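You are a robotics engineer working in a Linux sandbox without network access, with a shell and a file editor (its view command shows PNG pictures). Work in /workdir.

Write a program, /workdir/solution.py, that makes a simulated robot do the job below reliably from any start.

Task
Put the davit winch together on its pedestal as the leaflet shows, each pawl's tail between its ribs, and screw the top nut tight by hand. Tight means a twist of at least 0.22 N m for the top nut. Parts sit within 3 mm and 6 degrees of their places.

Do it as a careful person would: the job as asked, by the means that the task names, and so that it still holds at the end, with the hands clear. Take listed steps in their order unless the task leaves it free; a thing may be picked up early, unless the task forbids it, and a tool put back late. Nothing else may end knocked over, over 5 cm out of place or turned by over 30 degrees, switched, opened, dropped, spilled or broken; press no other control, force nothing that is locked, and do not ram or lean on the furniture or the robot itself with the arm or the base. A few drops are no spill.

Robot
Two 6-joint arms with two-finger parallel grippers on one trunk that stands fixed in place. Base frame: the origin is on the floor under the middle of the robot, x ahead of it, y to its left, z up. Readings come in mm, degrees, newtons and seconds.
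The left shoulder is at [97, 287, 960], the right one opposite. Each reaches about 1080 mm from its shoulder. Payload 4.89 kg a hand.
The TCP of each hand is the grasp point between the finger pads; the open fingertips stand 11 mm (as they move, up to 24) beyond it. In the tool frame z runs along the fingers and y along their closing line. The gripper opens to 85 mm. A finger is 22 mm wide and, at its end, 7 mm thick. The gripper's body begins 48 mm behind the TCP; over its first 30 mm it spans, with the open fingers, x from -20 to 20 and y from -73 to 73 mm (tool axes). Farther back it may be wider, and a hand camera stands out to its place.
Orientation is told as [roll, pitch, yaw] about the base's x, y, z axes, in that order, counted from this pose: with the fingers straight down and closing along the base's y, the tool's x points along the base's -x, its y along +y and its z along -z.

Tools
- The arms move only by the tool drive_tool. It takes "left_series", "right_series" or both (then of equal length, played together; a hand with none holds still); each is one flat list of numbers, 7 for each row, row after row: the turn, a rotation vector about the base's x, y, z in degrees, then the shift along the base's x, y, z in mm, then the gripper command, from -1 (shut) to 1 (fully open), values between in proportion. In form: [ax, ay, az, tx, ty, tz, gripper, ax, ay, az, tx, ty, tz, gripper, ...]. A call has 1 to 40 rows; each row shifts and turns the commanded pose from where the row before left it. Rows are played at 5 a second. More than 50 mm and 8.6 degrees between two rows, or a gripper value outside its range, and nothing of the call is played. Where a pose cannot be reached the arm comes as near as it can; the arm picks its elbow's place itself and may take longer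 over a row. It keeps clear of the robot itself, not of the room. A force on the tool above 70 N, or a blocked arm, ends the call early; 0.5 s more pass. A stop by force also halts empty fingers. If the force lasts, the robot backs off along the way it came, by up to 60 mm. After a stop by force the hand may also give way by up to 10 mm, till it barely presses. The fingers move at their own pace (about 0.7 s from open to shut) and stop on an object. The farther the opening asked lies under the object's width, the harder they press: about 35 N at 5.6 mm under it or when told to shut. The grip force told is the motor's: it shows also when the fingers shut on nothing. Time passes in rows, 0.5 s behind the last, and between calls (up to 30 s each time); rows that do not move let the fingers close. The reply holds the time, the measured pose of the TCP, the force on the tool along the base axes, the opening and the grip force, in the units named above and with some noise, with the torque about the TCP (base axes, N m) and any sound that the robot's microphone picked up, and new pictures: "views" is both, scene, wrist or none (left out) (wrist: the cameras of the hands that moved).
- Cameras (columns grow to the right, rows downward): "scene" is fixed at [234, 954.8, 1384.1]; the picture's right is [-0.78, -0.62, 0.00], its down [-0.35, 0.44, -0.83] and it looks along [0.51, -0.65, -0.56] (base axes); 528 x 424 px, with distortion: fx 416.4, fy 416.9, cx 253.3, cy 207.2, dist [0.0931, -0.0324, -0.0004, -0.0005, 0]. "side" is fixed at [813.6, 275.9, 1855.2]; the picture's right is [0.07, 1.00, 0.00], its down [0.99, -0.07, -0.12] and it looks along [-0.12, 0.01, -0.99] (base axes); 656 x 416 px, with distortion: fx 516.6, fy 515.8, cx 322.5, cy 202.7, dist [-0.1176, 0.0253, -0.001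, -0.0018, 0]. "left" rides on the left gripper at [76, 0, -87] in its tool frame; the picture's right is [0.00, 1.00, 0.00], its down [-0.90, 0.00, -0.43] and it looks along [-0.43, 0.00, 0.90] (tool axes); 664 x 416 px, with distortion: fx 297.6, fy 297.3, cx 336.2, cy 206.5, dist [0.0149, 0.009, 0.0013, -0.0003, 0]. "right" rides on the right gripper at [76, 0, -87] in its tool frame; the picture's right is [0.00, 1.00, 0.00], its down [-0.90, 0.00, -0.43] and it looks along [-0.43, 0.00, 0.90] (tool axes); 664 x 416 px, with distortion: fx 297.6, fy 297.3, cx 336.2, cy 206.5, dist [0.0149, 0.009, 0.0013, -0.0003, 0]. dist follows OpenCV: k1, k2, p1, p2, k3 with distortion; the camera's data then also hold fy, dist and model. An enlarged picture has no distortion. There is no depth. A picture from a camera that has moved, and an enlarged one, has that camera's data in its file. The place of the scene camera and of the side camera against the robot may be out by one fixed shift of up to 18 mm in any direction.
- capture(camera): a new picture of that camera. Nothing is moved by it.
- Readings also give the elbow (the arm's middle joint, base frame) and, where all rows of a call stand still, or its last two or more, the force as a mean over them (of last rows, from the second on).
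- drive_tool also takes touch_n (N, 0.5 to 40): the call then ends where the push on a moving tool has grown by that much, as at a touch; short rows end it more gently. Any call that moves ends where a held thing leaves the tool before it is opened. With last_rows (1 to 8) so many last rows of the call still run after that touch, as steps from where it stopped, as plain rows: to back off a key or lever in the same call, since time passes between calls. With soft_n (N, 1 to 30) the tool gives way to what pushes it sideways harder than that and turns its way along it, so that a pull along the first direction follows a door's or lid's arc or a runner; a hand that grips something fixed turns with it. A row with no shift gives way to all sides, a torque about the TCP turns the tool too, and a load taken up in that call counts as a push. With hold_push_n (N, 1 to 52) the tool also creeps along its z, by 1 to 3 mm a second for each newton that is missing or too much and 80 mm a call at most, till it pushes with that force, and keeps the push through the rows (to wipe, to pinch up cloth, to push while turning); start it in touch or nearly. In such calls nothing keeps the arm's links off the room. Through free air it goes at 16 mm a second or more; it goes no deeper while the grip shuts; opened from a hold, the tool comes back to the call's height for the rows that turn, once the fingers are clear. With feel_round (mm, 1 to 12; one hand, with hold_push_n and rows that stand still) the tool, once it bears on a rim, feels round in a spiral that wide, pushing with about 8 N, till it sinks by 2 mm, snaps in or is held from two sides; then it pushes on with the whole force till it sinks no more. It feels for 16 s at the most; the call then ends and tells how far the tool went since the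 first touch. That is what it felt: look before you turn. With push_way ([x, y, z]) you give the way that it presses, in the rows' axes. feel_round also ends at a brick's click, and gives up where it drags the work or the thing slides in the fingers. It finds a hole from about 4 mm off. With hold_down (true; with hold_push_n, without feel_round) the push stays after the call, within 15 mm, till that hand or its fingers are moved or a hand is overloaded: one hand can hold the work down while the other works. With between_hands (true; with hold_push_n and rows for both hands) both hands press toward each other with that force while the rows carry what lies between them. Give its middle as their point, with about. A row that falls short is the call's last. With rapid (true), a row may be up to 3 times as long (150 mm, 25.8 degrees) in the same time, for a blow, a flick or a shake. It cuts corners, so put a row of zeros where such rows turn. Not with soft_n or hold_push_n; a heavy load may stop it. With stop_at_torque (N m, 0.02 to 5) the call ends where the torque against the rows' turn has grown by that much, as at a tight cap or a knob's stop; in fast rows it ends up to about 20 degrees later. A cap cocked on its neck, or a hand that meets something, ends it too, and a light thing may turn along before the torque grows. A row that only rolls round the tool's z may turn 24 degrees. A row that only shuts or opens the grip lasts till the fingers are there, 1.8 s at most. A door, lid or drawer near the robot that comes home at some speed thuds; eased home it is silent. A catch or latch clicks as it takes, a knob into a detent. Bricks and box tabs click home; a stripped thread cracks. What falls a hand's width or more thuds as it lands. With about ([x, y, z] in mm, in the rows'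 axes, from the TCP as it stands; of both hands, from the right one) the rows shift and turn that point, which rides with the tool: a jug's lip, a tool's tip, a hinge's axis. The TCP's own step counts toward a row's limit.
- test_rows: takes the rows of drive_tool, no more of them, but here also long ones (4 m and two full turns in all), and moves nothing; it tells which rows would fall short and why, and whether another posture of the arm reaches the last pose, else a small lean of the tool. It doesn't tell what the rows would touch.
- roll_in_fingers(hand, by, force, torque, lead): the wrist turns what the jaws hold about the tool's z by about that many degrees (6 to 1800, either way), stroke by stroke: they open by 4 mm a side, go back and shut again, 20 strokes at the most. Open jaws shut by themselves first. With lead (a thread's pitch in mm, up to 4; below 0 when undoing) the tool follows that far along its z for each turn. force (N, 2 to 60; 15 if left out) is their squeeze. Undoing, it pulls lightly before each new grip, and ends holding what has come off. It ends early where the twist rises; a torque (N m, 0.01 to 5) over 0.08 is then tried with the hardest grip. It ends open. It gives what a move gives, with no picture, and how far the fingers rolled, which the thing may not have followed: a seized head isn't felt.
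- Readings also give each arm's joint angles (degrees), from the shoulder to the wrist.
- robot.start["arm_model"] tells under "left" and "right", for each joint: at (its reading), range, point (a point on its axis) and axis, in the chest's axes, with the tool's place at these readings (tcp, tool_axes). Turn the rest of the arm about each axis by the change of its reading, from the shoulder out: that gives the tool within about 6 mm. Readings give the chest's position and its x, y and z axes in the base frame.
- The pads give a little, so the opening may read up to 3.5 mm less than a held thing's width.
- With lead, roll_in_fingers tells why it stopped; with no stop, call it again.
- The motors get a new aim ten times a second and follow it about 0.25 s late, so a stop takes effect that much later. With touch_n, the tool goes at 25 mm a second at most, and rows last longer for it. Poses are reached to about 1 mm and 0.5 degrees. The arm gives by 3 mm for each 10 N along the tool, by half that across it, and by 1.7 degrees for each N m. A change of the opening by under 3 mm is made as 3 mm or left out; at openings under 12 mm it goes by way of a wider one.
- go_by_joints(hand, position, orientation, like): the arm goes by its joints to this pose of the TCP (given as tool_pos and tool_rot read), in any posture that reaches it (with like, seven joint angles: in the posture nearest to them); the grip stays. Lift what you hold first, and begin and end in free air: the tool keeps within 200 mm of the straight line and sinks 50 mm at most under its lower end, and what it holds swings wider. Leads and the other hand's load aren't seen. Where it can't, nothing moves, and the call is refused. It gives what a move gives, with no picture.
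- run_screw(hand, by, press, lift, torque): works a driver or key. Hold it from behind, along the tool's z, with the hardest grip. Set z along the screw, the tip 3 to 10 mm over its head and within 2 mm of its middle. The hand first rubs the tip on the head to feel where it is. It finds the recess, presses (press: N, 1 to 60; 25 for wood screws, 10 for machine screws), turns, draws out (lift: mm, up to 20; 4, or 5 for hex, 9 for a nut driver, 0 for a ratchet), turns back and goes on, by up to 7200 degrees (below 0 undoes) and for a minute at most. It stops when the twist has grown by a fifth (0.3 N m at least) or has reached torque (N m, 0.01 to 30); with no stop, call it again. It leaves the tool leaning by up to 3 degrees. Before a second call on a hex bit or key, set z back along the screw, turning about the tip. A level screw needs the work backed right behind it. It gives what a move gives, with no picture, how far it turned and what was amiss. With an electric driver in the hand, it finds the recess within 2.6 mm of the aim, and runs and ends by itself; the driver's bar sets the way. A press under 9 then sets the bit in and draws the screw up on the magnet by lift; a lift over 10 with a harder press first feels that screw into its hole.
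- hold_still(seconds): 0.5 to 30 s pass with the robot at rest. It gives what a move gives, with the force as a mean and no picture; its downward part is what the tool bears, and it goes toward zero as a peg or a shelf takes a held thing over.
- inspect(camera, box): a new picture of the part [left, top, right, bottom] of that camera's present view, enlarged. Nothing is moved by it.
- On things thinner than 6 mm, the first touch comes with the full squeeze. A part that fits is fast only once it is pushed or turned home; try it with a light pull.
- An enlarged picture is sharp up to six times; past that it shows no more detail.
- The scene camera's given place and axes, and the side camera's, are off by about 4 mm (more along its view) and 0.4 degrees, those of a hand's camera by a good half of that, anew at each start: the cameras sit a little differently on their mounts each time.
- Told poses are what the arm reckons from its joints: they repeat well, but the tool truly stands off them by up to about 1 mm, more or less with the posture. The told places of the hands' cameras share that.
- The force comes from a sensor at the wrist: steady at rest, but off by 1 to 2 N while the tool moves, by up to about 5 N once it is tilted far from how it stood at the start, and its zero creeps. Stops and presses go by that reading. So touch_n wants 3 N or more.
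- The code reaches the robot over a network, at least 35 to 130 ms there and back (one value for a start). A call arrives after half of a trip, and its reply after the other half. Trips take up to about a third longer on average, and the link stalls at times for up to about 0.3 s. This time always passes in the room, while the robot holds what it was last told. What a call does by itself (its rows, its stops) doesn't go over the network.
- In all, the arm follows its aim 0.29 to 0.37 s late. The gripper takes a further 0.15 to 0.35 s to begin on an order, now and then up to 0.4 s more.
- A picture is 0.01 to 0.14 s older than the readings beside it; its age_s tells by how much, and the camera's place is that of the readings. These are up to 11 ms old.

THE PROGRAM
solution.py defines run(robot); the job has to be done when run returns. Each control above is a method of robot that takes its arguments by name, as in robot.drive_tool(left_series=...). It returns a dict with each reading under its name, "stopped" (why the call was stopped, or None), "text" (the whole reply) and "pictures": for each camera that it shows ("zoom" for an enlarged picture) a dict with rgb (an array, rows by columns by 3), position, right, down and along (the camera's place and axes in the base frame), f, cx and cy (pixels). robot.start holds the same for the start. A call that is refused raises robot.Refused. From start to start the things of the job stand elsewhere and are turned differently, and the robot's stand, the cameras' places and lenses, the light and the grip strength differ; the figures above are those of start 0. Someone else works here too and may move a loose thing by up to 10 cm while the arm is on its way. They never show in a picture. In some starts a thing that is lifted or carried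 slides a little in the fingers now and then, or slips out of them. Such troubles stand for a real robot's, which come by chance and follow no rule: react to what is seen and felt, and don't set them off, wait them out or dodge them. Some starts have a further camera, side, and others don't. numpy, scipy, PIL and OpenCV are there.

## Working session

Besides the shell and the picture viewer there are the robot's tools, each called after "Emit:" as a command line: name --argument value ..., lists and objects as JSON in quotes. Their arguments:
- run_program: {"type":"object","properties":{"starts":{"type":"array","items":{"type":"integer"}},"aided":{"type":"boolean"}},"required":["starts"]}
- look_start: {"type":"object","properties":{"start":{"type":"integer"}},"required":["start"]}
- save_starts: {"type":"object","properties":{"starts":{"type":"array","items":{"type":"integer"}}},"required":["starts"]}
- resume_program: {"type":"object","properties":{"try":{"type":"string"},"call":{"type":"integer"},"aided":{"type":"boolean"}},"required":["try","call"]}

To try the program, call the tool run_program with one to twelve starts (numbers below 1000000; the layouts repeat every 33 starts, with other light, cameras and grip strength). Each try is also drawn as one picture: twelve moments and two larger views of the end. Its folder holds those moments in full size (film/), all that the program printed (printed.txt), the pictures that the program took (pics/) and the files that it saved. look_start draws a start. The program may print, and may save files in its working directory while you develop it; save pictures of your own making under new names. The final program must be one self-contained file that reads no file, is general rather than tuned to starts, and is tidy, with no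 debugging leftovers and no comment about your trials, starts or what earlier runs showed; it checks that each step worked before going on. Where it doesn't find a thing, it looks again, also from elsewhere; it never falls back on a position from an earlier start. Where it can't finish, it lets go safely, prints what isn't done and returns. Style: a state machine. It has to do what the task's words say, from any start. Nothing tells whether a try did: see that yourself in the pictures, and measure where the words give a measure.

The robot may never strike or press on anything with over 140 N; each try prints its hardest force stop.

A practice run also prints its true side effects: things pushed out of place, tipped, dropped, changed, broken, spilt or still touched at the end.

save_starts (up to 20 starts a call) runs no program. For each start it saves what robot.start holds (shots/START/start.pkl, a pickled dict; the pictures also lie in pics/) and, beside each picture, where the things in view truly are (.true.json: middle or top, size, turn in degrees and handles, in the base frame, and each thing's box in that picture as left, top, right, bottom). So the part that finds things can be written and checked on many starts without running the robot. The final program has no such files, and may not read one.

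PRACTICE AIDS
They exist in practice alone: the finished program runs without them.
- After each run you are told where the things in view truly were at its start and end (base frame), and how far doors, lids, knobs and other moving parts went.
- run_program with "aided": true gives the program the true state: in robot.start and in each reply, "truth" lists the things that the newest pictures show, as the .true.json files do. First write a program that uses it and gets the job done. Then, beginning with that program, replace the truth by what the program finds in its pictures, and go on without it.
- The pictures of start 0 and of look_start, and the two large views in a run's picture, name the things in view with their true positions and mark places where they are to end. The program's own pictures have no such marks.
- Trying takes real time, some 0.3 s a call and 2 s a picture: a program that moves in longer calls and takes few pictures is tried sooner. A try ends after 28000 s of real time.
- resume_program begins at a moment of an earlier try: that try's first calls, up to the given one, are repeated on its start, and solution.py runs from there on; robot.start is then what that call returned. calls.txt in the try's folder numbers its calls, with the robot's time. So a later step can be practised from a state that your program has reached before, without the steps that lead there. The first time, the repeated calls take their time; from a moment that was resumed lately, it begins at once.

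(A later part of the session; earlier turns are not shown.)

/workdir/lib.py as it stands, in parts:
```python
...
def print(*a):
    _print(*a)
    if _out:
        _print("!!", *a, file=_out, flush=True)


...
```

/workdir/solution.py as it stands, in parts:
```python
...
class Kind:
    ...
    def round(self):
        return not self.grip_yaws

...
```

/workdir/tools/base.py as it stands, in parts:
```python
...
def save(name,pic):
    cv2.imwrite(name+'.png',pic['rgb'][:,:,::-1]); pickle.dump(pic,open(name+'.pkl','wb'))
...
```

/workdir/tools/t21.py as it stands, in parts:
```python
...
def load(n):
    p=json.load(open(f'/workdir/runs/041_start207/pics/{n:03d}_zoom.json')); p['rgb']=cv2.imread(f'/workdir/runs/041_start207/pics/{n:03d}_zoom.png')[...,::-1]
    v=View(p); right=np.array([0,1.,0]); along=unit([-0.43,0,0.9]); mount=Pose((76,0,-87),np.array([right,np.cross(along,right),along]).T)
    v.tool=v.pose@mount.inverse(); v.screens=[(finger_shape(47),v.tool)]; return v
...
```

Emit:
run_program --starts '[202,208,210,213,216]'

```text
start 202: the program ran to its end; ended at 2018 s after 736 calls; force stops 0; side effects: none; picture: runs/043_start202/film.png
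truly, at the start (base frame, mm): winch pedestal middle [809.0, -7.0, 794.0], turned -92.0 degrees; gear bush middle [708.0, -150.0, 742.0], turned -88.0 degrees; winch gear middle [768.0, -148.0, 740.0], turned -88.0 degrees; winch pawl middle [711.0, -262.0, 740.0], turned -88.0 degrees; roller bearing middle [843.0, -151.0, 744.0], turned -88.0 degrees; thrust washer middle [921.0, -149.0, 743.0], turned -88.0 degrees; gear bush middle [709.0, -200.0, 742.0], turned -88.0 degrees; winch gear middle [770.0, -213.0, 740.0], turned -88.0 degrees; winch pawl middle [713.0, -332.0, 740.0], turned -88.0 degrees; roller bearing middle [767.0, -427.0, 735.0], turned 75.0 degrees; thrust washer middle [923.0, -229.0, 743.0], turned -88.0 degrees; bearing spacer middle [776.0, -280.0, 742.0], turned -88.0 degrees; winch drum middle [945.0, 350.0, 779.0], turned 131.0 degrees; lower jaw middle [905.0, 180.0, 745.0], turned -90.0 degrees; stripper ring middle [684.0, 192.0, 738.0], turned -71.0 degrees; upper jaw middle [745.0, 333.0, 744.0], turned -90.0 degrees
truly, at the end (base frame, mm): winch pedestal middle [809.0, -7.0, 794.0], turned -92.0 degrees; gear bush middle [811.0, 27.0, 755.0], turned 148.0 degrees; winch gear middle [811.0, 27.0, 754.0], turned -79.0 degrees; winch pawl middle [848.0, -8.0, 753.0], turned -93.0 degrees; roller bearing middle [809.0, -8.0, 781.0], turned -76.0 degrees; thrust washer middle [810.0, -8.0, 769.0], turned -76.0 degrees; gear bush middle [808.0, -42.0, 755.0], turned -159.0 degrees; winch gear middle [808.0, -42.0, 754.0], turned 96.0 degrees; winch pawl middle [771.0, -7.0, 753.0], turned 88.0 degrees; roller bearing middle [809.0, -7.0, 817.0], turned 114.0 degrees; thrust washer middle [923.0, -229.0, 743.0], turned -88.0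 degrees; bearing spacer middle [809.0, -7.0, 799.0], turned -114.0 degrees; winch drum middle [945.0, 350.0, 779.0], turned 131.0 degrees; lower jaw middle [905.0, 180.0, 745.0], turned -90.0 degrees; stripper ring middle [684.0, 192.0, 738.0], turned -71.0 degrees; upper jaw middle [745.0, 333.0, 744.0], turned -90.0 degrees
INSPECT: the drum isn't where it was
INSPECT: the drum isn't where it was
INSPECT: the drum isn't where it was
INSPECT: the drum isn't where it was
VERIFY: the drum isn't on its seat
INSPECT: the drum isn't where it was
VERIFY: the drum isn't on its seat
INSPECT: the drum isn't where it was
VERIFY: the drum isn't on its seat
VERIFY: the drum isn't on its seat
INSPECT: the drum isn't where it was
VERIFY: the drum isn't on its seat
Not done: seat the drum, seat the lower jaw, seat the stripper ring, seat the upper jaw, seat the washer, seat the feeder arm, seat the shaft, seat the top nut, tighten the top nut with the feeder arm straight

start 208: the program ran to its end; ended at 1172 s after 527 calls; force stops 0; side effects: none; picture: runs/043_start208/film.png
truly, at the start (base frame, mm): winch pedestal middle [843.0, 159.0, 794.0], turned -82.0 degrees; gear bush middle [760.0, 5.0, 742.0], turned -90.0 degrees; winch gear middle [820.0, 5.0, 740.0], turned -90.0 degrees; winch pawl middle [760.0, -107.0, 740.0], turned -90.0 degrees; roller bearing middle [895.0, 0.0, 744.0], turned -90.0 degrees; thrust washer middle [973.0, 0.0, 743.0], turned -90.0 degrees; gear bush middle [760.0, -45.0, 742.0], turned -90.0 degrees; winch gear middle [820.0, -60.0, 740.0], turned -90.0 degrees; winch pawl middle [760.0, -177.0, 740.0], turned -90.0 degrees; roller bearing middle [895.0, -75.0, 744.0], turned -90.0 degrees; thrust washer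 middle [973.0, -80.0, 743.0], turned -90.0 degrees; bearing spacer middle [825.0, -127.0, 742.0], turned -90.0 degrees; winch drum middle [960.0, 502.0, 780.0], turned -156.0 degrees; lower jaw middle [955.0, 330.0, 745.0], turned -90.0 degrees; stripper ring middle [731.0, 304.0, 736.0], turned -90.0 degrees; upper jaw middle [801.0, 512.0, 744.0], turned -23.0 degrees
truly, at the end (base frame, mm): winch pedestal middle [843.0, 159.0, 794.0], turned -82.0 degrees; gear bush middle [838.0, 193.0, 755.0], turned 163.0 degrees; winch gear middle [838.0, 194.0, 754.0], turned -67.0 degrees; winch pawl middle [805.0, 153.0, 753.0], turned 98.0 degrees; roller bearing middle [843.0, 160.0, 781.0], turned -88.0 degrees; thrust washer middle [843.0, 159.0, 769.0], turned -23.0 degrees; gear bush middle [848.0, 126.0, 755.0], turned -65.0 degrees; winch gear middle [848.0, 126.0, 754.0], turned 76.0 degrees; winch pawl middle [881.0, 166.0, 753.0], turned -81.0 degrees; roller bearing middle [844.0, 160.0, 817.0], turned -88.0 degrees; thrust washer middle [842.0, 159.0, 843.0], turned -76.0 degrees; bearing spacer middle [843.0, 160.0, 799.0], turned -87.0 degrees; winch drum middle [843.0, 160.0, 795.0], turned 176.0 degrees; lower jaw middle [843.0, 159.0, 825.0], turned -108.0 degrees; stripper ring middle [843.0, 159.0, 831.0], turned -101.0 degrees; upper jaw middle [844.0, 159.0, 837.0], turned -82.0 degrees
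ALIGN: the feeder arm has swung in the fingers
ALIGN: the feeder arm has swung in the fingers
ALIGN: the feeder arm has swung in the fingers
ALIGN: the feeder arm has swung in the fingers
The top nut bears a twist of 0.42 N m.
The winch is together and its top nut is tight.

start 210: the program ran to its end; ended at 1092 s after 436 calls; force stops 0; side effects: none; picture: runs/043_start210/film.png
truly, at the start (base frame, mm): winch pedestal middle [851.0, 95.0, 794.0], turned -85.0 degrees; gear bush middle [700.0, -25.0, 742.0], turned 0.0 degrees; winch gear middle [669.0, -211.0, 737.0], turned -97.0 degrees; winch pawl middle [710.0, -157.0, 740.0], turned -90.0 degrees; roller bearing middle [845.0, -50.0, 744.0], turned -90.0 degrees; thrust washer middle [923.0, -50.0, 743.0], turned -90.0 degrees; gear bush middle [710.0, -95.0, 742.0], turned -90.0 degrees; winch gear middle [770.0, -110.0, 740.0], turned -90.0 degrees; winch pawl middle [710.0, -227.0, 740.0], turned -90.0 degrees; roller bearing middle [845.0, -125.0, 744.0], turned -90.0 degrees; thrust washer middle [923.0, -130.0, 743.0], turned -90.0 degrees; bearing spacer middle [775.0, -177.0, 742.0], turned -90.0 degrees; winch drum middle [910.0, 401.0, 780.0], turned 92.0 degrees; lower jaw middle [905.0, 280.0, 745.0], turned -90.0 degrees; stripper ring middle [730.0, 325.0, 743.0], turned -90.0 degrees; upper jaw middle [745.0, 433.0, 744.0], turned -90.0 degrees
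truly, at the end (base frame, mm): winch pedestal middle [851.0, 95.0, 794.0], turned -85.0 degrees; gear bush middle [848.0, 129.0, 755.0], turned 15.0 degrees; winch gear middle [854.0, 61.0, 754.0], turned 177.0 degrees; winch pawl middle [889.0, 99.0, 753.0], turned -85.0 degrees; roller bearing middle [851.0, 95.0, 781.0], turned -87.0 degrees; thrust washer middle [850.0, 95.0, 844.0], turned -78.0 degrees; gear bush middle [854.0, 61.0, 755.0], turned 134.0 degrees; winch gear middle [848.0, 129.0, 754.0], turned -77.0 degrees; winch pawl middle [813.0, 91.0, 753.0], turned 95.0 degrees; roller bearing middle [851.0, 95.0, 817.0], turned -88.0 degrees; thrust washer middle [850.0, 95.0, 769.0], turned -97.0 degrees; bearing spacer middle [851.0, 95.0, 799.0], turned -29.0 degrees; winch drum middle [851.0, 95.0, 795.0], turned 64.0 degrees; lower jaw middle [851.0, 95.0, 825.0], turned -116.0 degrees; stripper ring middle [851.0, 94.0, 831.0], turned -107.0 degrees; upper jaw middle [851.0, 94.0, 837.0], turned -121.0 degrees
GRASP: the bush isn't in the fingers
APPROACH: two pictures of the bush disagree
The top nut bears a twist of 0.40 N m.
The winch is together and its top nut is tight.

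start 213: the program ran to its end; ended at 1034 s after 452 calls; force stops 0; side effects: none; picture: runs/043_start213/film.png
truly, at the start (base frame, mm): winch pedestal middle [763.0, 65.0, 794.0], turned -96.0 degrees; gear bush middle [639.0, -102.0, 742.0], turned -57.0 degrees; winch gear middle [720.0, -95.0, 740.0], turned -90.0 degrees; winch pawl middle [660.0, -207.0, 740.0], turned -90.0 degrees; roller bearing middle [795.0, -100.0, 744.0], turned -90.0 degrees; thrust washer middle [873.0, -100.0, 743.0], turned -90.0 degrees; gear bush middle [641.0, -151.0, 742.0], turned -39.0 degrees; winch gear middle [631.0, -57.0, 737.0], turned 3.0 degrees; winch pawl middle [642.0, -288.0, 740.0], turned -33.0 degrees; roller bearing middle [795.0, -175.0, 744.0], turned -90.0 degrees; thrust washer middle [873.0, -180.0, 743.0], turned -90.0 degrees; bearing spacer middle [725.0, -227.0, 742.0], turned -90.0 degrees; winch drum middle [872.0, 420.0, 779.0], turned -161.0 degrees; lower jaw middle [855.0, 230.0, 745.0], turned -90.0 degrees; stripper ring middle [651.0, 236.0, 740.0], turned 69.0 degrees; upper jaw middle [684.0, 390.0, 744.0], turned -156.0 degrees
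truly, at the end (base frame, mm): winch pedestal middle [763.0, 65.0, 794.0], turned -96.0 degrees; gear bush middle [767.0, 99.0, 755.0], turned 131.0 degrees; winch gear middle [760.0, 31.0, 754.0], turned -118.0 degrees; winch pawl middle [726.0, 68.0, 753.0], turned 85.0 degrees; roller bearing middle [764.0, 65.0, 781.0], turned -83.0 degrees; thrust washer middle [763.0, 65.0, 844.0], turned -83.0 degrees; gear bush middle [760.0, 31.0, 755.0], turned -18.0 degrees; winch gear middle [767.0, 100.0, 754.0], turned 153.0 degrees; winch pawl middle [802.0, 62.0, 753.0], turned -96.0 degrees; roller bearing middle [764.0, 66.0, 817.0], turned -66.0 degrees; thrust washer middle [764.0, 65.0, 769.0], turned -73.0 degrees; bearing spacer middle [764.0, 65.0, 799.0], turned -66.0 degrees; winch drum middle [764.0, 65.0, 795.0], turned 175.0 degrees; lower jaw middle [765.0, 65.0, 825.0], turned -108.0 degrees; stripper ring middle [765.0, 65.0, 831.0], turned 54.0 degrees; upper jaw middle [764.0, 65.0, 837.0], turned -177.0 degrees
ALIGN: the right arm was stopped: stopped in row 5 (right hand): the held thing left the tool; the commanded pose is now the measured one
The top nut bears a twist of 0.78 N m.
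The winch is together and its top nut is tight.

start 216: the program ran to its end; ended at 1013 s after 434 calls; force stops 0; side effects: none; picture: runs/043_start216/film.png
truly, at the start (base frame, mm): winch pedestal middle [834.0, 111.0, 794.0], turned -83.0 degrees; gear bush middle [710.0, -45.0, 742.0], turned -90.0 degrees; winch gear middle [674.0, -25.0, 738.0], turned 2.0 degrees; winch pawl middle [690.0, -150.0, 740.0], turned 145.0 degrees; roller bearing middle [845.0, -50.0, 744.0], turned -90.0 degrees; thrust washer middle [923.0, -50.0, 743.0], turned -90.0 degrees; gear bush middle [710.0, -95.0, 742.0], turned -90.0 degrees; winch gear middle [770.0, -110.0, 740.0], turned -90.0 degrees; winch pawl middle [710.0, -227.0, 740.0], turned -90.0 degrees; roller bearing middle [845.0, -125.0, 744.0], turned -90.0 degrees; thrust washer middle [923.0, -130.0, 743.0], turned -90.0 degrees; bearing spacer middle [775.0, -177.0, 742.0], turned -90.0 degrees; winch drum middle [948.0, 464.0, 778.0], turned 135.0 degrees; lower jaw middle [905.0, 280.0, 745.0], turned -90.0 degrees; stripper ring middle [687.0, 317.0, 739.0], turned 56.0 degrees; upper jaw middle [750.0, 456.0, 744.0], turned -138.0 degrees
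truly, at the end (base frame, mm): winch pedestal middle [834.0, 111.0, 794.0], turned -83.0 degrees; gear bush middle [838.0, 77.0, 755.0], turned -122.0 degrees; winch gear middle [831.0, 145.0, 753.0], turned 88.0 degrees; winch pawl middle [797.0, 105.0, 753.0], turned 98.0 degrees; roller bearing middle [834.0, 110.0, 817.0], turned -89.0 degrees; thrust washer middle [834.0, 111.0, 769.0], turned -103.0 degrees; gear bush middle [830.0, 145.0, 755.0], turned 145.0 degrees; winch gear middle [838.0, 77.0, 754.0], turned -105.0 degrees; winch pawl middle [872.0, 116.0, 753.0], turned -84.0 degrees; roller bearing middle [834.0, 111.0, 781.0], turned -74.0 degrees; thrust washer middle [834.0, 111.0, 843.0], turned -80.0 degrees; bearing spacer middle [834.0, 110.0, 799.0], turned -88.0 degrees; winch drum middle [834.0, 110.0, 795.0], turned 104.0 degrees; lower jaw middle [834.0, 110.0, 825.0], turned -113.0 degrees; stripper ring middle [835.0, 110.0, 831.0], turned 26.0 degrees; upper jaw middle [834.0, 110.0, 837.0], turned 148.0 degrees
The top nut bears a twist of 0.52 N m.
The winch is together and its top nut is tight.
```

```bash
cd /workdir; ls runs/043_start202 | head; ls runs/043_start202/pics | wc -l; cat runs/043_start202/printed.txt | head -30; grep -n "drum" src/*.py | head -60
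```

```text
calls.txt
film
film.png
pics
printed.txt
solution.py
558
INSPECT: the drum isn't where it was
INSPECT: the drum isn't where it was
INSPECT: the drum isn't where it was
INSPECT: the drum isn't where it was
VERIFY: the drum isn't on its seat
INSPECT: the drum isn't where it was
VERIFY: the drum isn't on its seat
INSPECT: the drum isn't where it was
VERIFY: the drum isn't on its seat
VERIFY: the drum isn't on its seat
INSPECT: the drum isn't where it was
VERIFY: the drum isn't on its seat
Not done: seat the drum, seat the lower jaw, seat the stripper ring, seat the upper jaw, seat the washer, seat the feeder arm, seat the shaft, seat the top nut, tighten the top nut with the feeder arm straight
src/b_parts.py:144:def drum():
src/b_parts.py:150:    return Kind("drum", shape, 25, 20.45, 21, "steel", rests_at=BOARD + 72)
src/b_parts.py:198:GEAR, PAWL, FEEDER, SHAFT, DRUM = gear(), pawl(), feeder_arm(), shaft(), drum()
```

View /workdir/runs/043_start202/film.png

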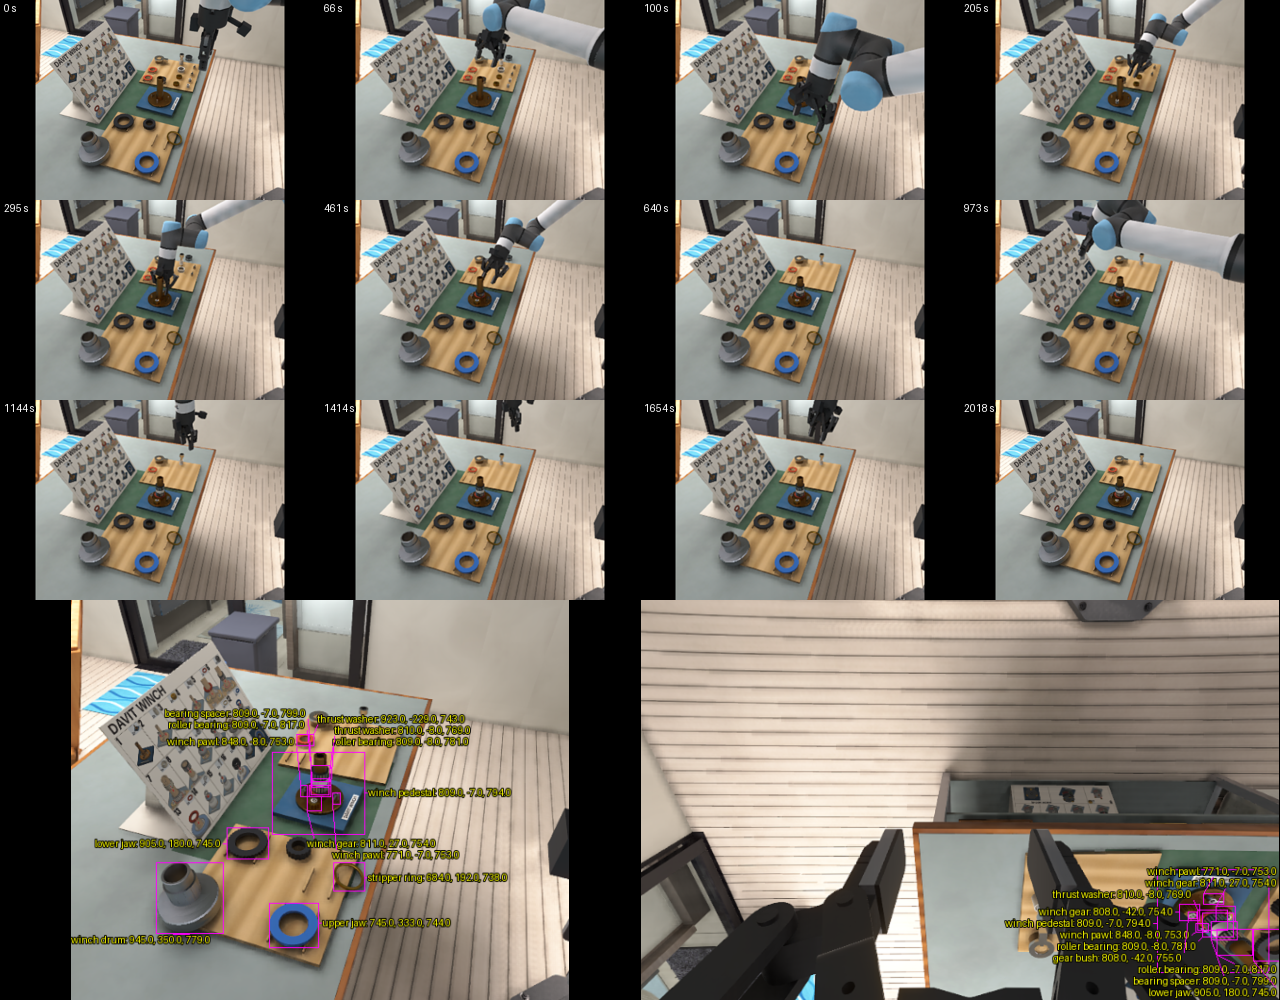

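```bash
cd /workdir; cat src/g_job.py
```

```text
# ----------------------------------------------------------------------------- the state machine

CRUISE = 85.0   # height over the table that an empty hand keeps clear of on a long move
HOME = 2.7      # a part that touches down no higher than this over its seat is home
STROKE = 150.0  # how far the wrist rolls either way when it turns the nut
PATIENCE = 11   # how many troubles one step may meet before the job is given up


class State(Enum):
    FIND_PEDESTAL = auto()
    CALIBRATE = auto()
    SURVEY = auto()
    CHOOSE = auto()
    SEARCH = auto()
    INSPECT = auto()
    APPROACH = auto()
    GRASP = auto()
    RELAY = auto()
    ALIGN = auto()
    INSERT = auto()
    RELEASE = auto()
    VERIFY = auto()
    PRESS = auto()
    TIGHTEN = auto()
    REVIEW = auto()
    STRAIGHTEN = auto()
    RECOVER = auto()
    RELOCATE = auto()
    FINISH = auto()
    DONE = auto()


def sits(pose, seat, within):
    """Whether a part is centred and level on a seat, and no farther above it than so much."""
    off = pose.minus(seat)
    return math.hypot(*off[:2]) < 2 and abs(off[2]) < within and math.hypot(*off[3:5]) < 5


class Job:
    """The states of the job. Each method named after a state does its work and names the next."""

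    def __init__(self, robot):
        self.robot = robot
        self.arms = [Arm(robot, "left"), Arm(robot, "right")]
        self.todo, self.failures, self.presses = list(STEPS), 0, 0
        self.site = self.part = self.grip = self.target = self.last_seen = None
        self.arm, self.glimpses, self.failed_in, self.askew = self.arms[0], [], None, 0.0
        self.carrying = self.snug = self.finished = False

    @property
    def step(self):
        return self.todo[0]

    @property
    def usable_arms(self):
        return [arm for arm in self.arms if arm.calibrated]

    @property
    def missing(self):
        """The kinds of the parts that are still needed and haven't been found."""
        return list((Counter(step.kind for step in self.todo) - Counter(p.kind for p in self.site.loose)).elements())

    def nearest_arms(self, point):
        return sorted(self.usable_arms or self.arms, key=lambda arm: np.linalg.norm(point - arm.base))

    def park(self, arm):
        rest = Pose(arm.base + (360, arm.side * 80, 140), FINGERS_DOWN)
        if np.linalg.norm(arm.tool.t - rest.t) > 20:
            arm.move(*route(arm, rest, self.site.relief(blanket=CRUISE)))

    def travel(self, arm, goal, load=()):
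        """Move an arm over the bench to a goal, once the other one is out of its way."""
        self.park(next(other for other in self.arms if other is not arm))
        far = np.linalg.norm((goal.t - arm.tool.t)[:2]) > 100
        arm.move(*route(arm, goal, self.site.relief(blanket=RAIL if load else CRUISE * far), load))

    def look(self, arms, points, distance, dislike, frame=None):
        """A picture of the points by the first of the arms that can get a view, or None."""
        for arm in arms:
            pose = viewpoint(arm, self.site, points, distance, dislike)
            if pose:
                self.travel(arm, pose)
                return arm.photograph(points if frame is None else frame)
        return None

    def look_down(self, middle, dislike):
        return self.look(self.nearest_arms(middle), middle + hoop(60), 330, dislike, middle + hoop(155))

    def find_pedestal(self):
        views = [View(picture) for picture in self.robot.start["pictures"].values()]
        for guess, angle in itertools.product(pedestal_guesses(views), (10, 30)):
            self.site = Site(Pose(guess), blanket=280)
            view = self.look(self.nearest_arms(guess), guess + hoop(120, 20), 400, slant(angle))
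            fit = view and recognise_pedestal(view, self.site, 60)
            if fit:
                self.site = Site(fit.pose, blanket=110)
                return State.CALIBRATE
        raise Trouble("the pedestal wasn't found")

    def calibrate(self):
        """Find how each hand's camera truly sits, by looking at the pedestal from several sides."""
        site, doubt = self.site, spread(8, 3)
        points = site.pedestal @ np.vstack([hoop(62, FLANGE), hoop(16, COLUMN_TOP)])
        frame = site.pedestal @ np.vstack([hoop(90, 13), hoop(20, COLUMN_TOP)])
        for arm in self.nearest_arms(site.pedestal.t):
            views, fits = [], []

            def dislike(sight, t, R):
                apart = np.min([np.full(len(R), 100.0)] + [turn_between(R, view.tool.R) for view in views], 0)
                fingers = slant(25, [view.tool.R[:, 2] for view in views])(R[..., 2], t, R)
                return 0.3 * slant(30)(sight, t, R) + 0.6 * fingers - apart / 40
            for _ in range(5):
                view = self.look([arm], points, 230, dislike, frame)
                fit = view and view.locate(site.assembly, Fit(site.pedestal, spread(8, 3)), 12, span=150)
                trace(arm.name, fit and (fit.support, fit.pose.minus(site.pedestal)))
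                if fit and fit.support > 0.45:
                    views.append(view)
                    fits.append(fit)
            if len(fits) >= 3:
                arm.mount, pedestal = hand_eye(views, fits, arm.mount, Fit(site.pedestal, doubt))
                site.pedestal = site.pedestal if self.usable_arms else pedestal
                arm.calibrated, doubt = True, spread(0.7, 0.2)
                trace(arm.name, arm.mount.t, pedestal.t, pedestal.yaw)
        if not self.usable_arms:
            raise Trouble("no camera could be calibrated")
        return State.SURVEY

    def survey(self):
        site = self.site
        places = [(x * way, y) for y, way in ((-380, -1), (-160, 1), (160, -1), (380, 1)) for x in (-105, 105)]
        views = list(filter(None, (self.look_down(site.bench @ (*place, BOARD), slant(0)) for place in places)))
        site.fit_bench(views)
        site.spot(views, self.missing)
        site.blanket = 0.0
        trace([(p.kind.name, (site.bench.inverse() @ p.fit.pose.t).round(), round(p.fit.support, 2)) for p in site.loose])
        return State.CHOOSE

    def choose(self):
        """Of the parts that suit the next step, take the one with the easiest grip."""
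        if not self.todo:
            return State.TIGHTEN
        options = [(part, plan_grip(self.usable_arms, self.site, part, self.step))
                   for part in self.site.loose if part.kind is self.step.kind]
        if not options:
            self.last_seen = self.site.pedestal.t
            return State.SEARCH
        self.part, self.grip = min(options, key=lambda pair: (not pair[0].fallen, pair[1].cost if pair[1] else np.inf))
        return State.INSPECT

    def lookouts(self):
        """Pictures round the place where a part was last seen, and then of the whole bench."""
        sights = []
        for angle in (0, 30, 30):
            view = self.look_down(self.last_seen, slant(angle, sights))
            if view:
                sights.append(view.pose.R[:, 2])
                yield view
        places = [self.site.bench @ (x, y, BOARD) for x in (-105, 105) for y in (-560, -380, -190, 0, 190, 380, 560)]
        for place in sorted(places, key=lambda place: np.linalg.norm(place - self.last_seen)):
            yield from filter(None, [self.look_down(place, slant(0))])

    def search(self):
        """Find a part that was moved or has fallen. If it is nowhere, it may have dropped onto its seat."""
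        kind, views = self.step.kind, []
        lacking = self.missing.count(kind)
        if self.failures % 5 == 0:
            self.site.mistaken.clear()
        for view in self.lookouts():
            views.append(view)
            self.site.spot([view], [kind], 0.55, fallen=True)
            if len(views) == 3 and self.missing.count(kind) == lacking:
                self.site.spot(views, [kind], 0.35, fallen=True)
            if self.missing.count(kind) < lacking:
                return State.CHOOSE
        self.site.spot(views, [kind], 0.2, fallen=True)
        return State.CHOOSE if self.missing.count(kind) < lacking else State.VERIFY

    def forget(self, part):
        """Have a part searched for anew; a place that a search came up with is left out for some tries."""
        self.site.loose.remove(part)
        self.site.mistaken += [part] * part.fallen
        self.last_seen = part.fit.pose @ part.kind.centre

    def distrust(self, part):
        """Give up a troublesome find unless its last picture was beyond doubt."""
        if part.fit.support < 0.7:
            self.forget(part)

    def hover_pose(self):
        grip = self.grip
        return (grip.source @ grip.hold).shifted(grip.source.R @ way_in(self.part.kind, grip.hold.R) + HOVER * UP)

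    def inspect(self):
        """Measure the part and its neighbours, from another side than the hand will come from."""
        site, part, kind = self.site, self.part, self.part.kind
        middle = part.fit.pose @ kind.centre
        arms, later = self.nearest_arms(middle), []
        if self.grip:
            arms, later = [self.grip.arm, *arms], [unit(middle - (self.hover_pose() @ self.grip.arm.mount).t)]
        top = hoop(kind.radius + 1, (part.fit.pose @ kind.hull)[:, 2].max() + 1) + middle * (1, 1, 0)
        frame = np.vstack([part.fit.pose @ kind.hull, middle + hoop(kind.radius + 42)])
        for angle in np.roll((25, 40, 10), self.failures)[:2]:
            view = self.look(arms, top, 150 + 2 * kind.extent, slant(angle, later), frame)
            self.glimpses = recognise(view, part, 14, site.bodies(but=part)) if view else []
            trace([(round(f.support, 2), f.pose @ kind.centre - middle, f.pose.tilt) for f in self.glimpses[:3]])
            if self.glimpses:
                break
        else:
            self.forget(part)
            raise Trouble(f"the {kind.name} isn't where it was")
        part.fit = self.glimpses[0]
        for other in site.loose:
            if other is not part and math.dist(other.fit.pose.t[:2], middle[:2]) < kind.radius + other.kind.radius + 30:
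                other.fit = next(iter(recognise(view, other, 8, site.bodies(but=other), [0])), other.fit)
        return State.APPROACH

    def hover(self):
        """Plan the grip and bring the open fingers over the part."""
        task = self.usable_arms, self.site, self.part, self.step
        self.grip = plan_grip(*task) or plan_relay(*task)
        if not self.grip:
            self.distrust(self.part)
            raise Trouble(f"there is no way to grip the {self.part.kind.name}")
        self.arm, goal = self.grip.arm, self.hover_pose()
        trace(self.arm.name, "lean", math.degrees(math.asin(self.grip.hold.R[2, 0])), "cost", self.grip.cost, "drop", self.grip.drop, "relay" * (self.grip.step is not self.step))
        self.arm.set_opening(gap(self.part.kind, 4.5))
        if np.linalg.norm(goal.minus(self.arm.tool)) > 12:
            self.travel(self.arm, goal)
        return self.arm

    def approach(self):
        """From just above, measure the part again; the two pictures have to agree."""
        arm, part, kind = self.hover(), self.part, self.part.kind
        view = arm.photograph(np.vstack([part.fit.pose @ kind.hull, part.fit.pose @ kind.centre + hoop(kind.size + 8)]))
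        fit = confirmed(view, kind, self.glimpses, self.site.bodies(but=part))
        if not fit:
            self.distrust(part)
            raise Trouble(f"two pictures of the {kind.name} disagree")
        part.fit = fit
        trace("at", self.site.bench.inverse() @ fit.pose.t, "tilt", fit.pose.tilt)
        return State.GRASP

    def in_fingers(self):
        return -4.5 < self.arm.width - self.part.kind.width < 1.5

    def check_hold(self):
        if not self.in_fingers():
            raise Trouble(f"the {self.part.kind.name} isn't in the fingers")

    def grasp(self):
        """Lower the fingers round the part, ready to stop at a touch; shut them and lift."""
        arm, kind = self.hover(), self.part.kind
        goal, above = self.grip.source @ self.grip.hold, self.hover_pose()
        entry = above.raised(-HOVER)
        if np.linalg.norm(entry.t - goal.t) > 1:
            arm.settle(above, 0.4)
        arm.creep((above.raised(-10), 25), (entry.raised(22), 25), (entry, 15), (goal, 15))
        trace("miss", goal.minus(arm.tool), arm.reading("wrist_force"), arm.reply["stopped"])
        if np.linalg.norm(goal.t - arm.tool.t) > 2.5:
            raise Trouble(f"the fingers met something on their way to the {kind.name}")
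        arm.set_opening(kind.width - 8)
        trace("width", arm.width, arm.reading("finger_force"), arm.reading("wrist_force"))
        self.check_hold()
        self.grip.hold, self.carrying = self.grip.source.inverse() @ arm.tool, True
        self.site.loose.remove(self.part)
        arm.move(arm.tool.raised(25), speed=50)
        trace("width", arm.width, arm.reading("wrist_force"))
        self.check_hold()
        return State.ALIGN if self.grip.step is self.step else State.RELAY

    def carry(self, goal, points):
        """Bring the held part to a tool pose and see how it lies in the fingers; the picture and the part's pose."""
        arm, kind, grip = self.arm, self.part.kind, self.grip
        self.travel(arm, goal, [grip.hold.inverse() @ kind.hull])
        self.check_hold()
        expected = arm.tool @ grip.hold.inverse()
        view = arm.photograph(np.vstack([expected @ kind.hull, points]))
        held = recognise_held(view, kind, expected, self.site.screens())
        trace("held", held.support, held.seen_from(arm.tool).pose.minus(arm.tool.inverse() @ expected), np.diag(held.cov) ** 0.5)
        if held.support < 0.45:
            raise Trouble(f"the {kind.name} wasn't seen in the fingers")
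        grip.hold = held.pose.inverse() @ arm.tool
        return view, held.pose

    def let_go(self):
        arm, kind = self.arm, self.part.kind
        arm.set_opening(gap(kind, 3))
        self.carrying = False
        clear = arm.tool.raised(1).shifted(way_in(kind, arm.tool.R))
        arm.move(clear, clear.raised(25), speed=50)

    def put_down(self, rest):
        """Set the held part down at a pose on the bench, by touch."""
        arm, grip, kind = self.arm, self.grip, self.part.kind
        self.travel(arm, (rest @ grip.hold).raised(30), [grip.hold.inverse() @ kind.hull])
        arm.creep(((rest @ grip.hold).raised(8), 25), ((rest @ grip.hold).raised(-2), 8), touch=4)
        self.let_go()
        self.site.loose.append(Part(kind, Fit(rest, spread(6, 15)), fallen=rest.tilt > 25))

    def relay(self):
        """No grip suits both the part's place and its seat: stand it on a board, to be gripped anew."""
        grip = self.grip
        rest = self.site.pedestal @ grip.step.seat @ placed(0, 0, 0, grip.spin)
        self.carry((rest @ grip.hold).raised(35), rest @ hoop(self.part.kind.radius))
        self.put_down(rest)
        self.failures += 1
        return State.CHOOSE

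    def align(self):
        """Measure the held part and its guide in one picture, and bring the one over the other."""
        site, step, grip = self.site, self.step, self.grip
        arm, kind, seat = self.arm, step.kind, site.pedestal @ step.seat
        guide = seat @ np.vstack([step.mouth, hoop(kind.bore + 16, step.mouth[0, 2] - 5)])
        view, held = self.carry(standoff(site, step, grip), guide)
        self.target = site.sighted_seat(view, step, [(kind.shape, held)])
        trace("seat", self.target.minus(seat))
        if kind.round:
            self.target = Pose(self.target.t, held.levelled().R)
        grip.spin = wrap(self.target.yaw - seat.yaw)
        if np.linalg.norm(self.target.minus(held)[3:]) > 4:
            if not still_suits(site, grip):
                self.put_down(grip.source)
            raise Trouble(f"the {kind.name} has swung in the fingers")
        arm.move((self.target @ grip.hold).raised(step.clear + 12), speed=100)
        return State.INSERT

    def lower(self, home, mouth):
        """Lower the held part till it touches something, slowly at its guide's mouth; push it on if it binds there."""
        arm, start = self.arm, self.arm.tool
        height = start.t[2] - home.t[2]
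        legs = ((mouth - 4, 5), (4, 25), (0 if self.grip.drop else -1.5, 6))
        arm.creep(*((start.raised(z - height), speed) for z, speed in legs if z < height), touch=4)
        trace("short", start.t - home.t, arm.tool.minus(home), arm.reading("wrist_force"), str(arm.reply["stopped"])[:20])
        height = arm.tool.t[2] - home.t[2]
        if HOME < height < mouth - 0.7:
            arm.creep((arm.tool.raised(-height - self.step.push / 3), 8), touch=self.step.push)
            trace("pressed", arm.tool.minus(home), arm.reading("wrist_force"), str(arm.reply["stopped"])[:20])
        self.check_hold()

    def insert(self):
        """Lower the part by touch. Where it bears on a rim, lift it and try beside the lowest touch so far."""
        step, grip = self.step, self.grip
        arm, rest = self.arm, grip.drop + step.thread
        home, mouth = (self.target @ grip.hold).raised(rest), step.travel - rest
        entering = grip.hold.inverse() @ (0, 0, step.kind.hull[:, 2].min() * step.kind.round)
        if step.clear > step.travel:
            arm.creep((home.raised(mouth + 8), 25))
        aim, lowest = (mouth + 3) * UP, np.inf * np.ones(3)
        for attempt in range(6):
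            arm.settle(home.shifted(aim), step.play, entering)
            start = arm.tool.t - home.t
            self.lower(home, mouth)
            touch = arm.tool.t - home.t
            if touch[2] < HOME or attempt and touch[2] < min(2 * HOME, mouth / 3):
                return State.RELEASE
            lowest, slide = min(lowest, touch, key=lambda point: point[2]), (touch - start) * (1, 1, 0)
            way = unit(slide) if lowest is touch and np.linalg.norm(slide) > 0.4 else about_z(137 * attempt)[:, 0]
            beside = lowest + 0.8 * way if touch[2] > mouth - 5 else 0.5 * about_z(137 * attempt)[:, 0] * attempt ** 0.5
            aim = np.r_[beside[:2], touch[2] + 3]
        raise Trouble(f"the {step.kind.name} didn't go home")

    def release(self):
        self.let_go()
        self.presses = 0
        return State.VERIFY

    def seen_near(self, kind, seat):
        """Note the pose of a part on or near its seat, in the pedestal's frame; in doubt, from up to three pictures."""
        site, sights, fits = self.site, [], []
        site.seated = [(other, pose) for other, pose in site.seated
                       if other is not kind or math.dist(pose.t, seat.t) > 20]
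        where = site.pedestal @ seat
        points = where @ hoop(kind.extent, kind.height + 0.5)
        frame = where @ np.vstack([kind.hull, hoop(kind.extent + 25)])
        for angle in (45, 30, 55):
            view = self.look([self.arm, *self.usable_arms], points, 150 + kind.extent, slant(angle, sights), frame)
            if view:
                sights.append(view.pose.R[:, 2])
                fit = site.sighted_part(view, kind, where)
                trace("sits", fit.support, fit.pose.minus(seat))
                fits += [fit.loosened(0.3, 0.5)] * bool(fit.support > 0.5)
                if fits and sits(reduce(Fit.fused, fits).pose, seat, 1.5):
                    break
        if not fits:
            self.last_seen = where.t
            raise Trouble(f"the {kind.name} isn't on its seat")
        site.seated.append((kind, reduce(Fit.fused, fits).pose))
        return site.seated[-1][1]

    def verify(self):
        """See that the part sits in its place. One that doesn't is pressed home, or else taken up again."""
        site, step = self.site, self.step
        kind, seat = step.kind, step.seat.raised(step.thread)
        pose = self.seen_near(kind, seat)
        turned_right = kind.round or abs(pose.minus(seat)[5]) < 5
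        if turned_right and sits(pose, seat, 2.6 if self.presses or step.thread else 1.5):
            self.todo.pop(0)
            self.failures, self.presses, site.mistaken = 0, 0, []
            return State.CHOOSE
        if turned_right and self.presses < 2 and not step.thread:
            return State.PRESS
        site.seated.pop()
        site.loose.append(Part(kind, Fit(site.pedestal @ pose, spread(2, 5)), fallen=True))
        raise Trouble(f"the {kind.name} doesn't sit right")

    def reach_down(self, goal, opening):
        """Lower the open fingers onto the winch, to a tool pose that a last picture of it puts right."""
        arm, site = self.arm, self.site
        arm.set_opening(opening)
        self.travel(arm, goal.raised(HOVER))
        view = arm.photograph(site.pedestal @ np.vstack([hoop(60, FLANGE), hoop(45, COLUMN_TOP)]))
        goal = Pose(site.sighted_pedestal(view, []) @ (site.pedestal.inverse() @ goal.t), goal.R)
        arm.creep((goal.raised(HOVER - 10), 25), (goal, 20))
        if np.linalg.norm(goal.t - arm.tool.t) > 2.5:
            raise Trouble("the fingers met something on their way down to the winch")
        return goal

    def press(self):
        """Push a part that has stuck short of its seat home with the fingertips."""
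        site, (kind, pose) = self.site, self.site.seated[-1]
        self.presses += 1
        opening, short = 2 * kind.bore + 3, pose.t[2] - self.step.seat.t[2]
        top = site.pedestal @ self.step.seat @ (0, 0, kind.height)
        self.arm, home = plan_press(self.usable_arms, site.relief(but=pose), top, opening)
        home = self.reach_down(home.raised(short + 6), opening).raised(-short - 6)
        self.arm.creep((home.raised(-14), 8), touch=25 + 7 * self.presses)
        trace("pressed", self.arm.tool.minus(home), self.arm.reading("wrist_force"), str(self.arm.reply["stopped"])[:20])
        self.arm.drive(self.arm.rows([(home.raised(HOVER), 60)]))
        return State.VERIFY

    def wring(self):
        """Give the snug nut a brisk turn, in which the pads may slip, and then feel by steps how it resists."""
        arm, twists = self.arm, []
        arm.screw(arm.roll + 80, 115)
        for _ in range(8):
            arm.screw(arm.roll + 6, 40)
            twists.append(arm.reading("moment")[2])
            trace("turned", arm.roll, twists[-1], arm.width, arm.reading("wrist_force"))
            if twists[-1] > 1.7 * TIGHT:
                break
        return max(twists)

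    def tighten(self):
        """Screw the nut down, stroke by stroke, until it bears well over the twist that is asked for."""
        arm, pedestal = self.arm, self.site.pedestal
        point = pedestal @ (NUT_SEAT.t + (4.5 + fingertip(NUT.width)) * UP)
        start = self.reach_down(arm.upright(point, -STROKE), gap(NUT, 4.5))
        for _ in range(10):
            unloaded, twist = arm.reading("moment")[2], 0.0
            arm.set_opening(NUT.width - 9)
            if abs(arm.width - NUT.width) > 4.5:
                raise Trouble("the top nut isn't in the fingers")
            if self.snug:
                twist = self.wring() - unloaded
                self.snug = twist > TIGHT / 2
            else:
                self.snug = arm.screw(STROKE, 60, stop_at_torque=0.2)
                trace("brisk", arm.roll, arm.width, arm.reading("wrist_force"), arm.reading("moment"), self.snug)
            arm.set_opening(gap(NUT, 4.5))
            if twist > 1.4 * TIGHT:
                print(f"The top nut bears a twist of {twist:.2f} N m.")
                arm.move(arm.tool.raised(30), speed=60)
                return State.REVIEW
            arm.screw(-STROKE, 115)
            arm.move(start)
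        raise Trouble("the top nut turns without getting tight")

    def review(self):
        """See that the nut is down, and where it has left the feeder arm."""
        for kind, seat in ((NUT, NUT_SEAT), (FEEDER, FEEDER_SEAT)):
            pose = self.seen_near(kind, seat)
            if not sits(pose, seat, 2.8):
                raise Trouble(f"the {kind.name} doesn't sit right")
        self.askew = pose.minus(FEEDER_SEAT)[5]
        self.finished = abs(self.askew) < 4.5
        return State.FINISH if self.finished else State.STRAIGHTEN

    def straighten(self):
        """Shut the fingers on the feeder's arm where it should be, a little against the nut's drag."""
        arm, pedestal = self.arm, self.site.pedestal
        self.failures += 1
        aim = FEEDER_SEAT @ placed(0, 0, 0, np.clip(-self.askew / 2, 0, 6))
        goals = [pedestal @ aim @ Pose((44, 0, fingertip(18) - 2.5), hand_turn(yaw, 0)) for yaw in (0, 180)]
        self.reach_down(min(goals, key=lambda goal: abs(arm.posture(goal.t, goal.R)[1])), 62)
        for opening in (40, 32, 26, 21, 13):
            arm.set_opening(opening)
        arm.drive([arm.tool] * 5)
        trace("pinched", arm.width, arm.reading("wrist_force"), arm.reading("moment"))
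        arm.set_opening(30)
        arm.move(arm.tool.raised(30), speed=60)
        return State.TIGHTEN

    def recover(self):
        """After some trouble: get clear, and go on from what the fingers and the pictures tell."""
        self.failures += 1
        if self.failed_in in (State.FIND_PEDESTAL, State.CALIBRATE, State.SURVEY):
            return State.SURVEY if self.usable_arms and self.failures < 2 else State.FIND_PEDESTAL
        arm, site = self.arm, self.site
        if self.carrying and self.in_fingers():
            if self.failed_in is State.INSERT:
                arm.move(arm.tool.raised(8), speed=20)
            if self.failures % 4 and self.failed_in is not State.RECOVER:
                return State.ALIGN if self.grip.step is self.step else State.RELAY
            self.put_down(self.grip.source)
        kind = self.step.kind if self.todo else NUT
        arm.set_opening(max(arm.opening, gap(kind, 3)))
        if self.carrying:
            self.carrying, self.last_seen = False, np.r_[arm.tool.t[:2], site.pedestal.t[2] + BOARD]
            if math.dist((arm.tool @ self.grip.hold.inverse()).t[:2], (site.pedestal @ self.step.seat).t[:2]) < 5:
                return State.VERIFY
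        if site.lost:
            return State.RELOCATE
        if self.failed_in is State.PRESS:
            return State.VERIFY
        return State.SEARCH if self.todo and kind in self.missing else State.CHOOSE

    def relocate(self):
        """Find the pedestal again, in case it was shifted."""
        site, middle = self.site, self.site.pedestal.t
        view = self.look(self.nearest_arms(middle), middle + hoop(200, 20), 400, slant(10 + 15 * (self.failures % 3)))
        fit = view and recognise_pedestal(view, site, 110)
        if not fit:
            raise Trouble("the pedestal wasn't found again")
        prior = Fit(placed(*fit.pose.t[:2], middle[2], fit.pose.yaw), spread((5, 5, 0.1), (0.02, 0.02, 2)))
        site.pedestal, site.seen_by, site.lost = view.locate(site.assembly, prior, 8, span=120).pose, {}, False
        return State.VERIFY if self.failed_in in (State.VERIFY, State.PRESS) else State.CHOOSE

    def finish(self):
        """Put down what is held, take the hands away, and tell what isn't done."""
        with suppress(Trouble, self.robot.Refused):
            if self.carrying:
                self.put_down(self.grip.source)
        for arm in self.arms if self.site else ():
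            with suppress(Trouble, self.robot.Refused):
                if arm is self.arm and self.part:
                    arm.set_opening(max(arm.opening, gap(self.part.kind, 3)))
                self.park(arm)
        if self.finished:
            print("The winch is together and its top nut is tight.")
        else:
            print("Not done:", ", ".join([f"seat the {step.kind.name}" for step in self.todo]
                                         + ["tighten the top nut with the feeder arm straight"]))
        return State.DONE

    def advance(self, state):
        if self.failures > PATIENCE:
            state = State.FINISH
        try:
            return getattr(self, state.name.lower())()
        except (Trouble, self.robot.Refused) as trouble:
            print(f"{state.name}: {trouble}")
            self.failed_in = state
            return State.RECOVER


def run(robot):
    job, state = Job(robot), State.FIND_PEDESTAL
    while state is not State.DONE:
        state = job.advance(state)
```

```bash
cd /workdir; cmp solution.py runs/043_start202/solution.py && cmp solution.py keep/final_b.py && echo "solution.py = the version run in 043"
python3 - <<'E'
from PIL import Image, ImageDraw
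import glob,os,json,re
import numpy as np
sheet=Image.new("RGB",(1600,800))
for i,s in enumerate((208,210,213,216)):
    p=sorted(glob.glob(f"runs/043_start{s}/pics/*.png"),key=lambda f:int(re.match(r"\d+",os.path.basename(f)).group()))
    im=Image.open(p[-1]).convert("RGB"); im.thumbnail((400,400)); sheet.paste(im,(400*i,0))
    ImageDraw.Draw(sheet).text((400*i+4,4),f"{s} {os.path.basename(p[-1])}",fill="yellow")
p=sorted(glob.glob("runs/043_start202/pics/*.json"),key=lambda f:int(re.match(r"\d+",os.path.basename(f)).group()))
hits=[]
for f in p:
    try:
        d=json.load(open(f)); pos=np.array(d["position"]); al=np.array(d["along"])
    except Exception as e: continue
    v=np.array([945,350,779])-pos; dist=np.linalg.norm(v); ang=np.degrees(np.arccos(v@al/dist))
    if dist<420 and ang<25: hits.append((os.path.basename(f),round(dist),round(ang)))
print(len(hits),hits[:30])
for i,h in enumerate(hits[:: max(1,len(hits)//4)][:4]):
    im=Image.open("runs/043_start202/pics/"+h[0].replace(".json",".png")).convert("RGB"); im.thumbnail((400,400)); sheet.paste(im,(400*i,400))
    ImageDraw.Draw(sheet).text((400*i+4,404),f"202 {h[0]}",fill="yellow")
sheet.save("v/last_check.png")
E
for r in runs/041_start{204,205,206,207,217}; do echo $r; tail -2 $r/printed.txt; done
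```

```text
solution.py = the version run in 043
13 [('056_zoom.json', 283, 11), ('285_zoom.json', 291, 11), ('332_zoom.json', 291, 11), ('403_zoom.json', 292, 7), ('425_zoom.json', 315, 22), ('433_zoom.json', 292, 7), ('498_zoom.json', 293, 7), ('530_zoom.json', 291, 11), ('590_zoom.json', 292, 7), ('644_zoom.json', 292, 7), ('689_zoom.json', 293, 7), ('739_zoom.json', 293, 7), ('770_zoom.json', 291, 11)]
runs/041_start204
The top nut bears a twist of 0.46 N m.
The winch is together and its top nut is tight.
runs/041_start205
The top nut bears a twist of 0.55 N m.
The winch is together and its top nut is tight.
runs/041_start206
The top nut bears a twist of 0.67 N m.
The winch is together and its top nut is tight.
runs/041_start207
The top nut bears a twist of 0.63 N m.
The winch is together and its top nut is tight.
runs/041_start217
The top nut bears a twist of 0.67 N m.
The winch is together and its top nut is tight.
```

View /workdir/v/last_check.png

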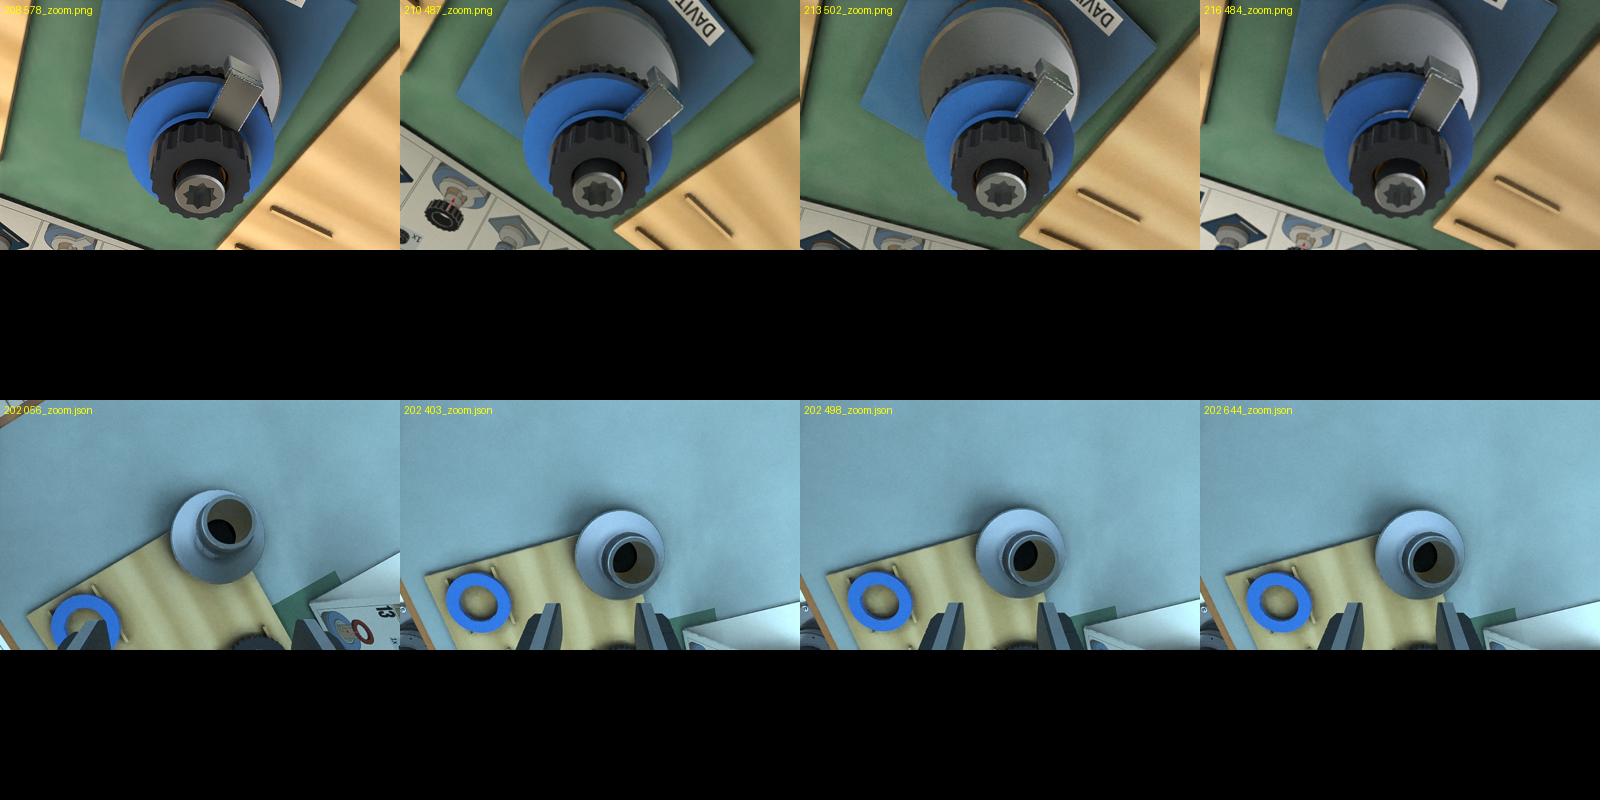

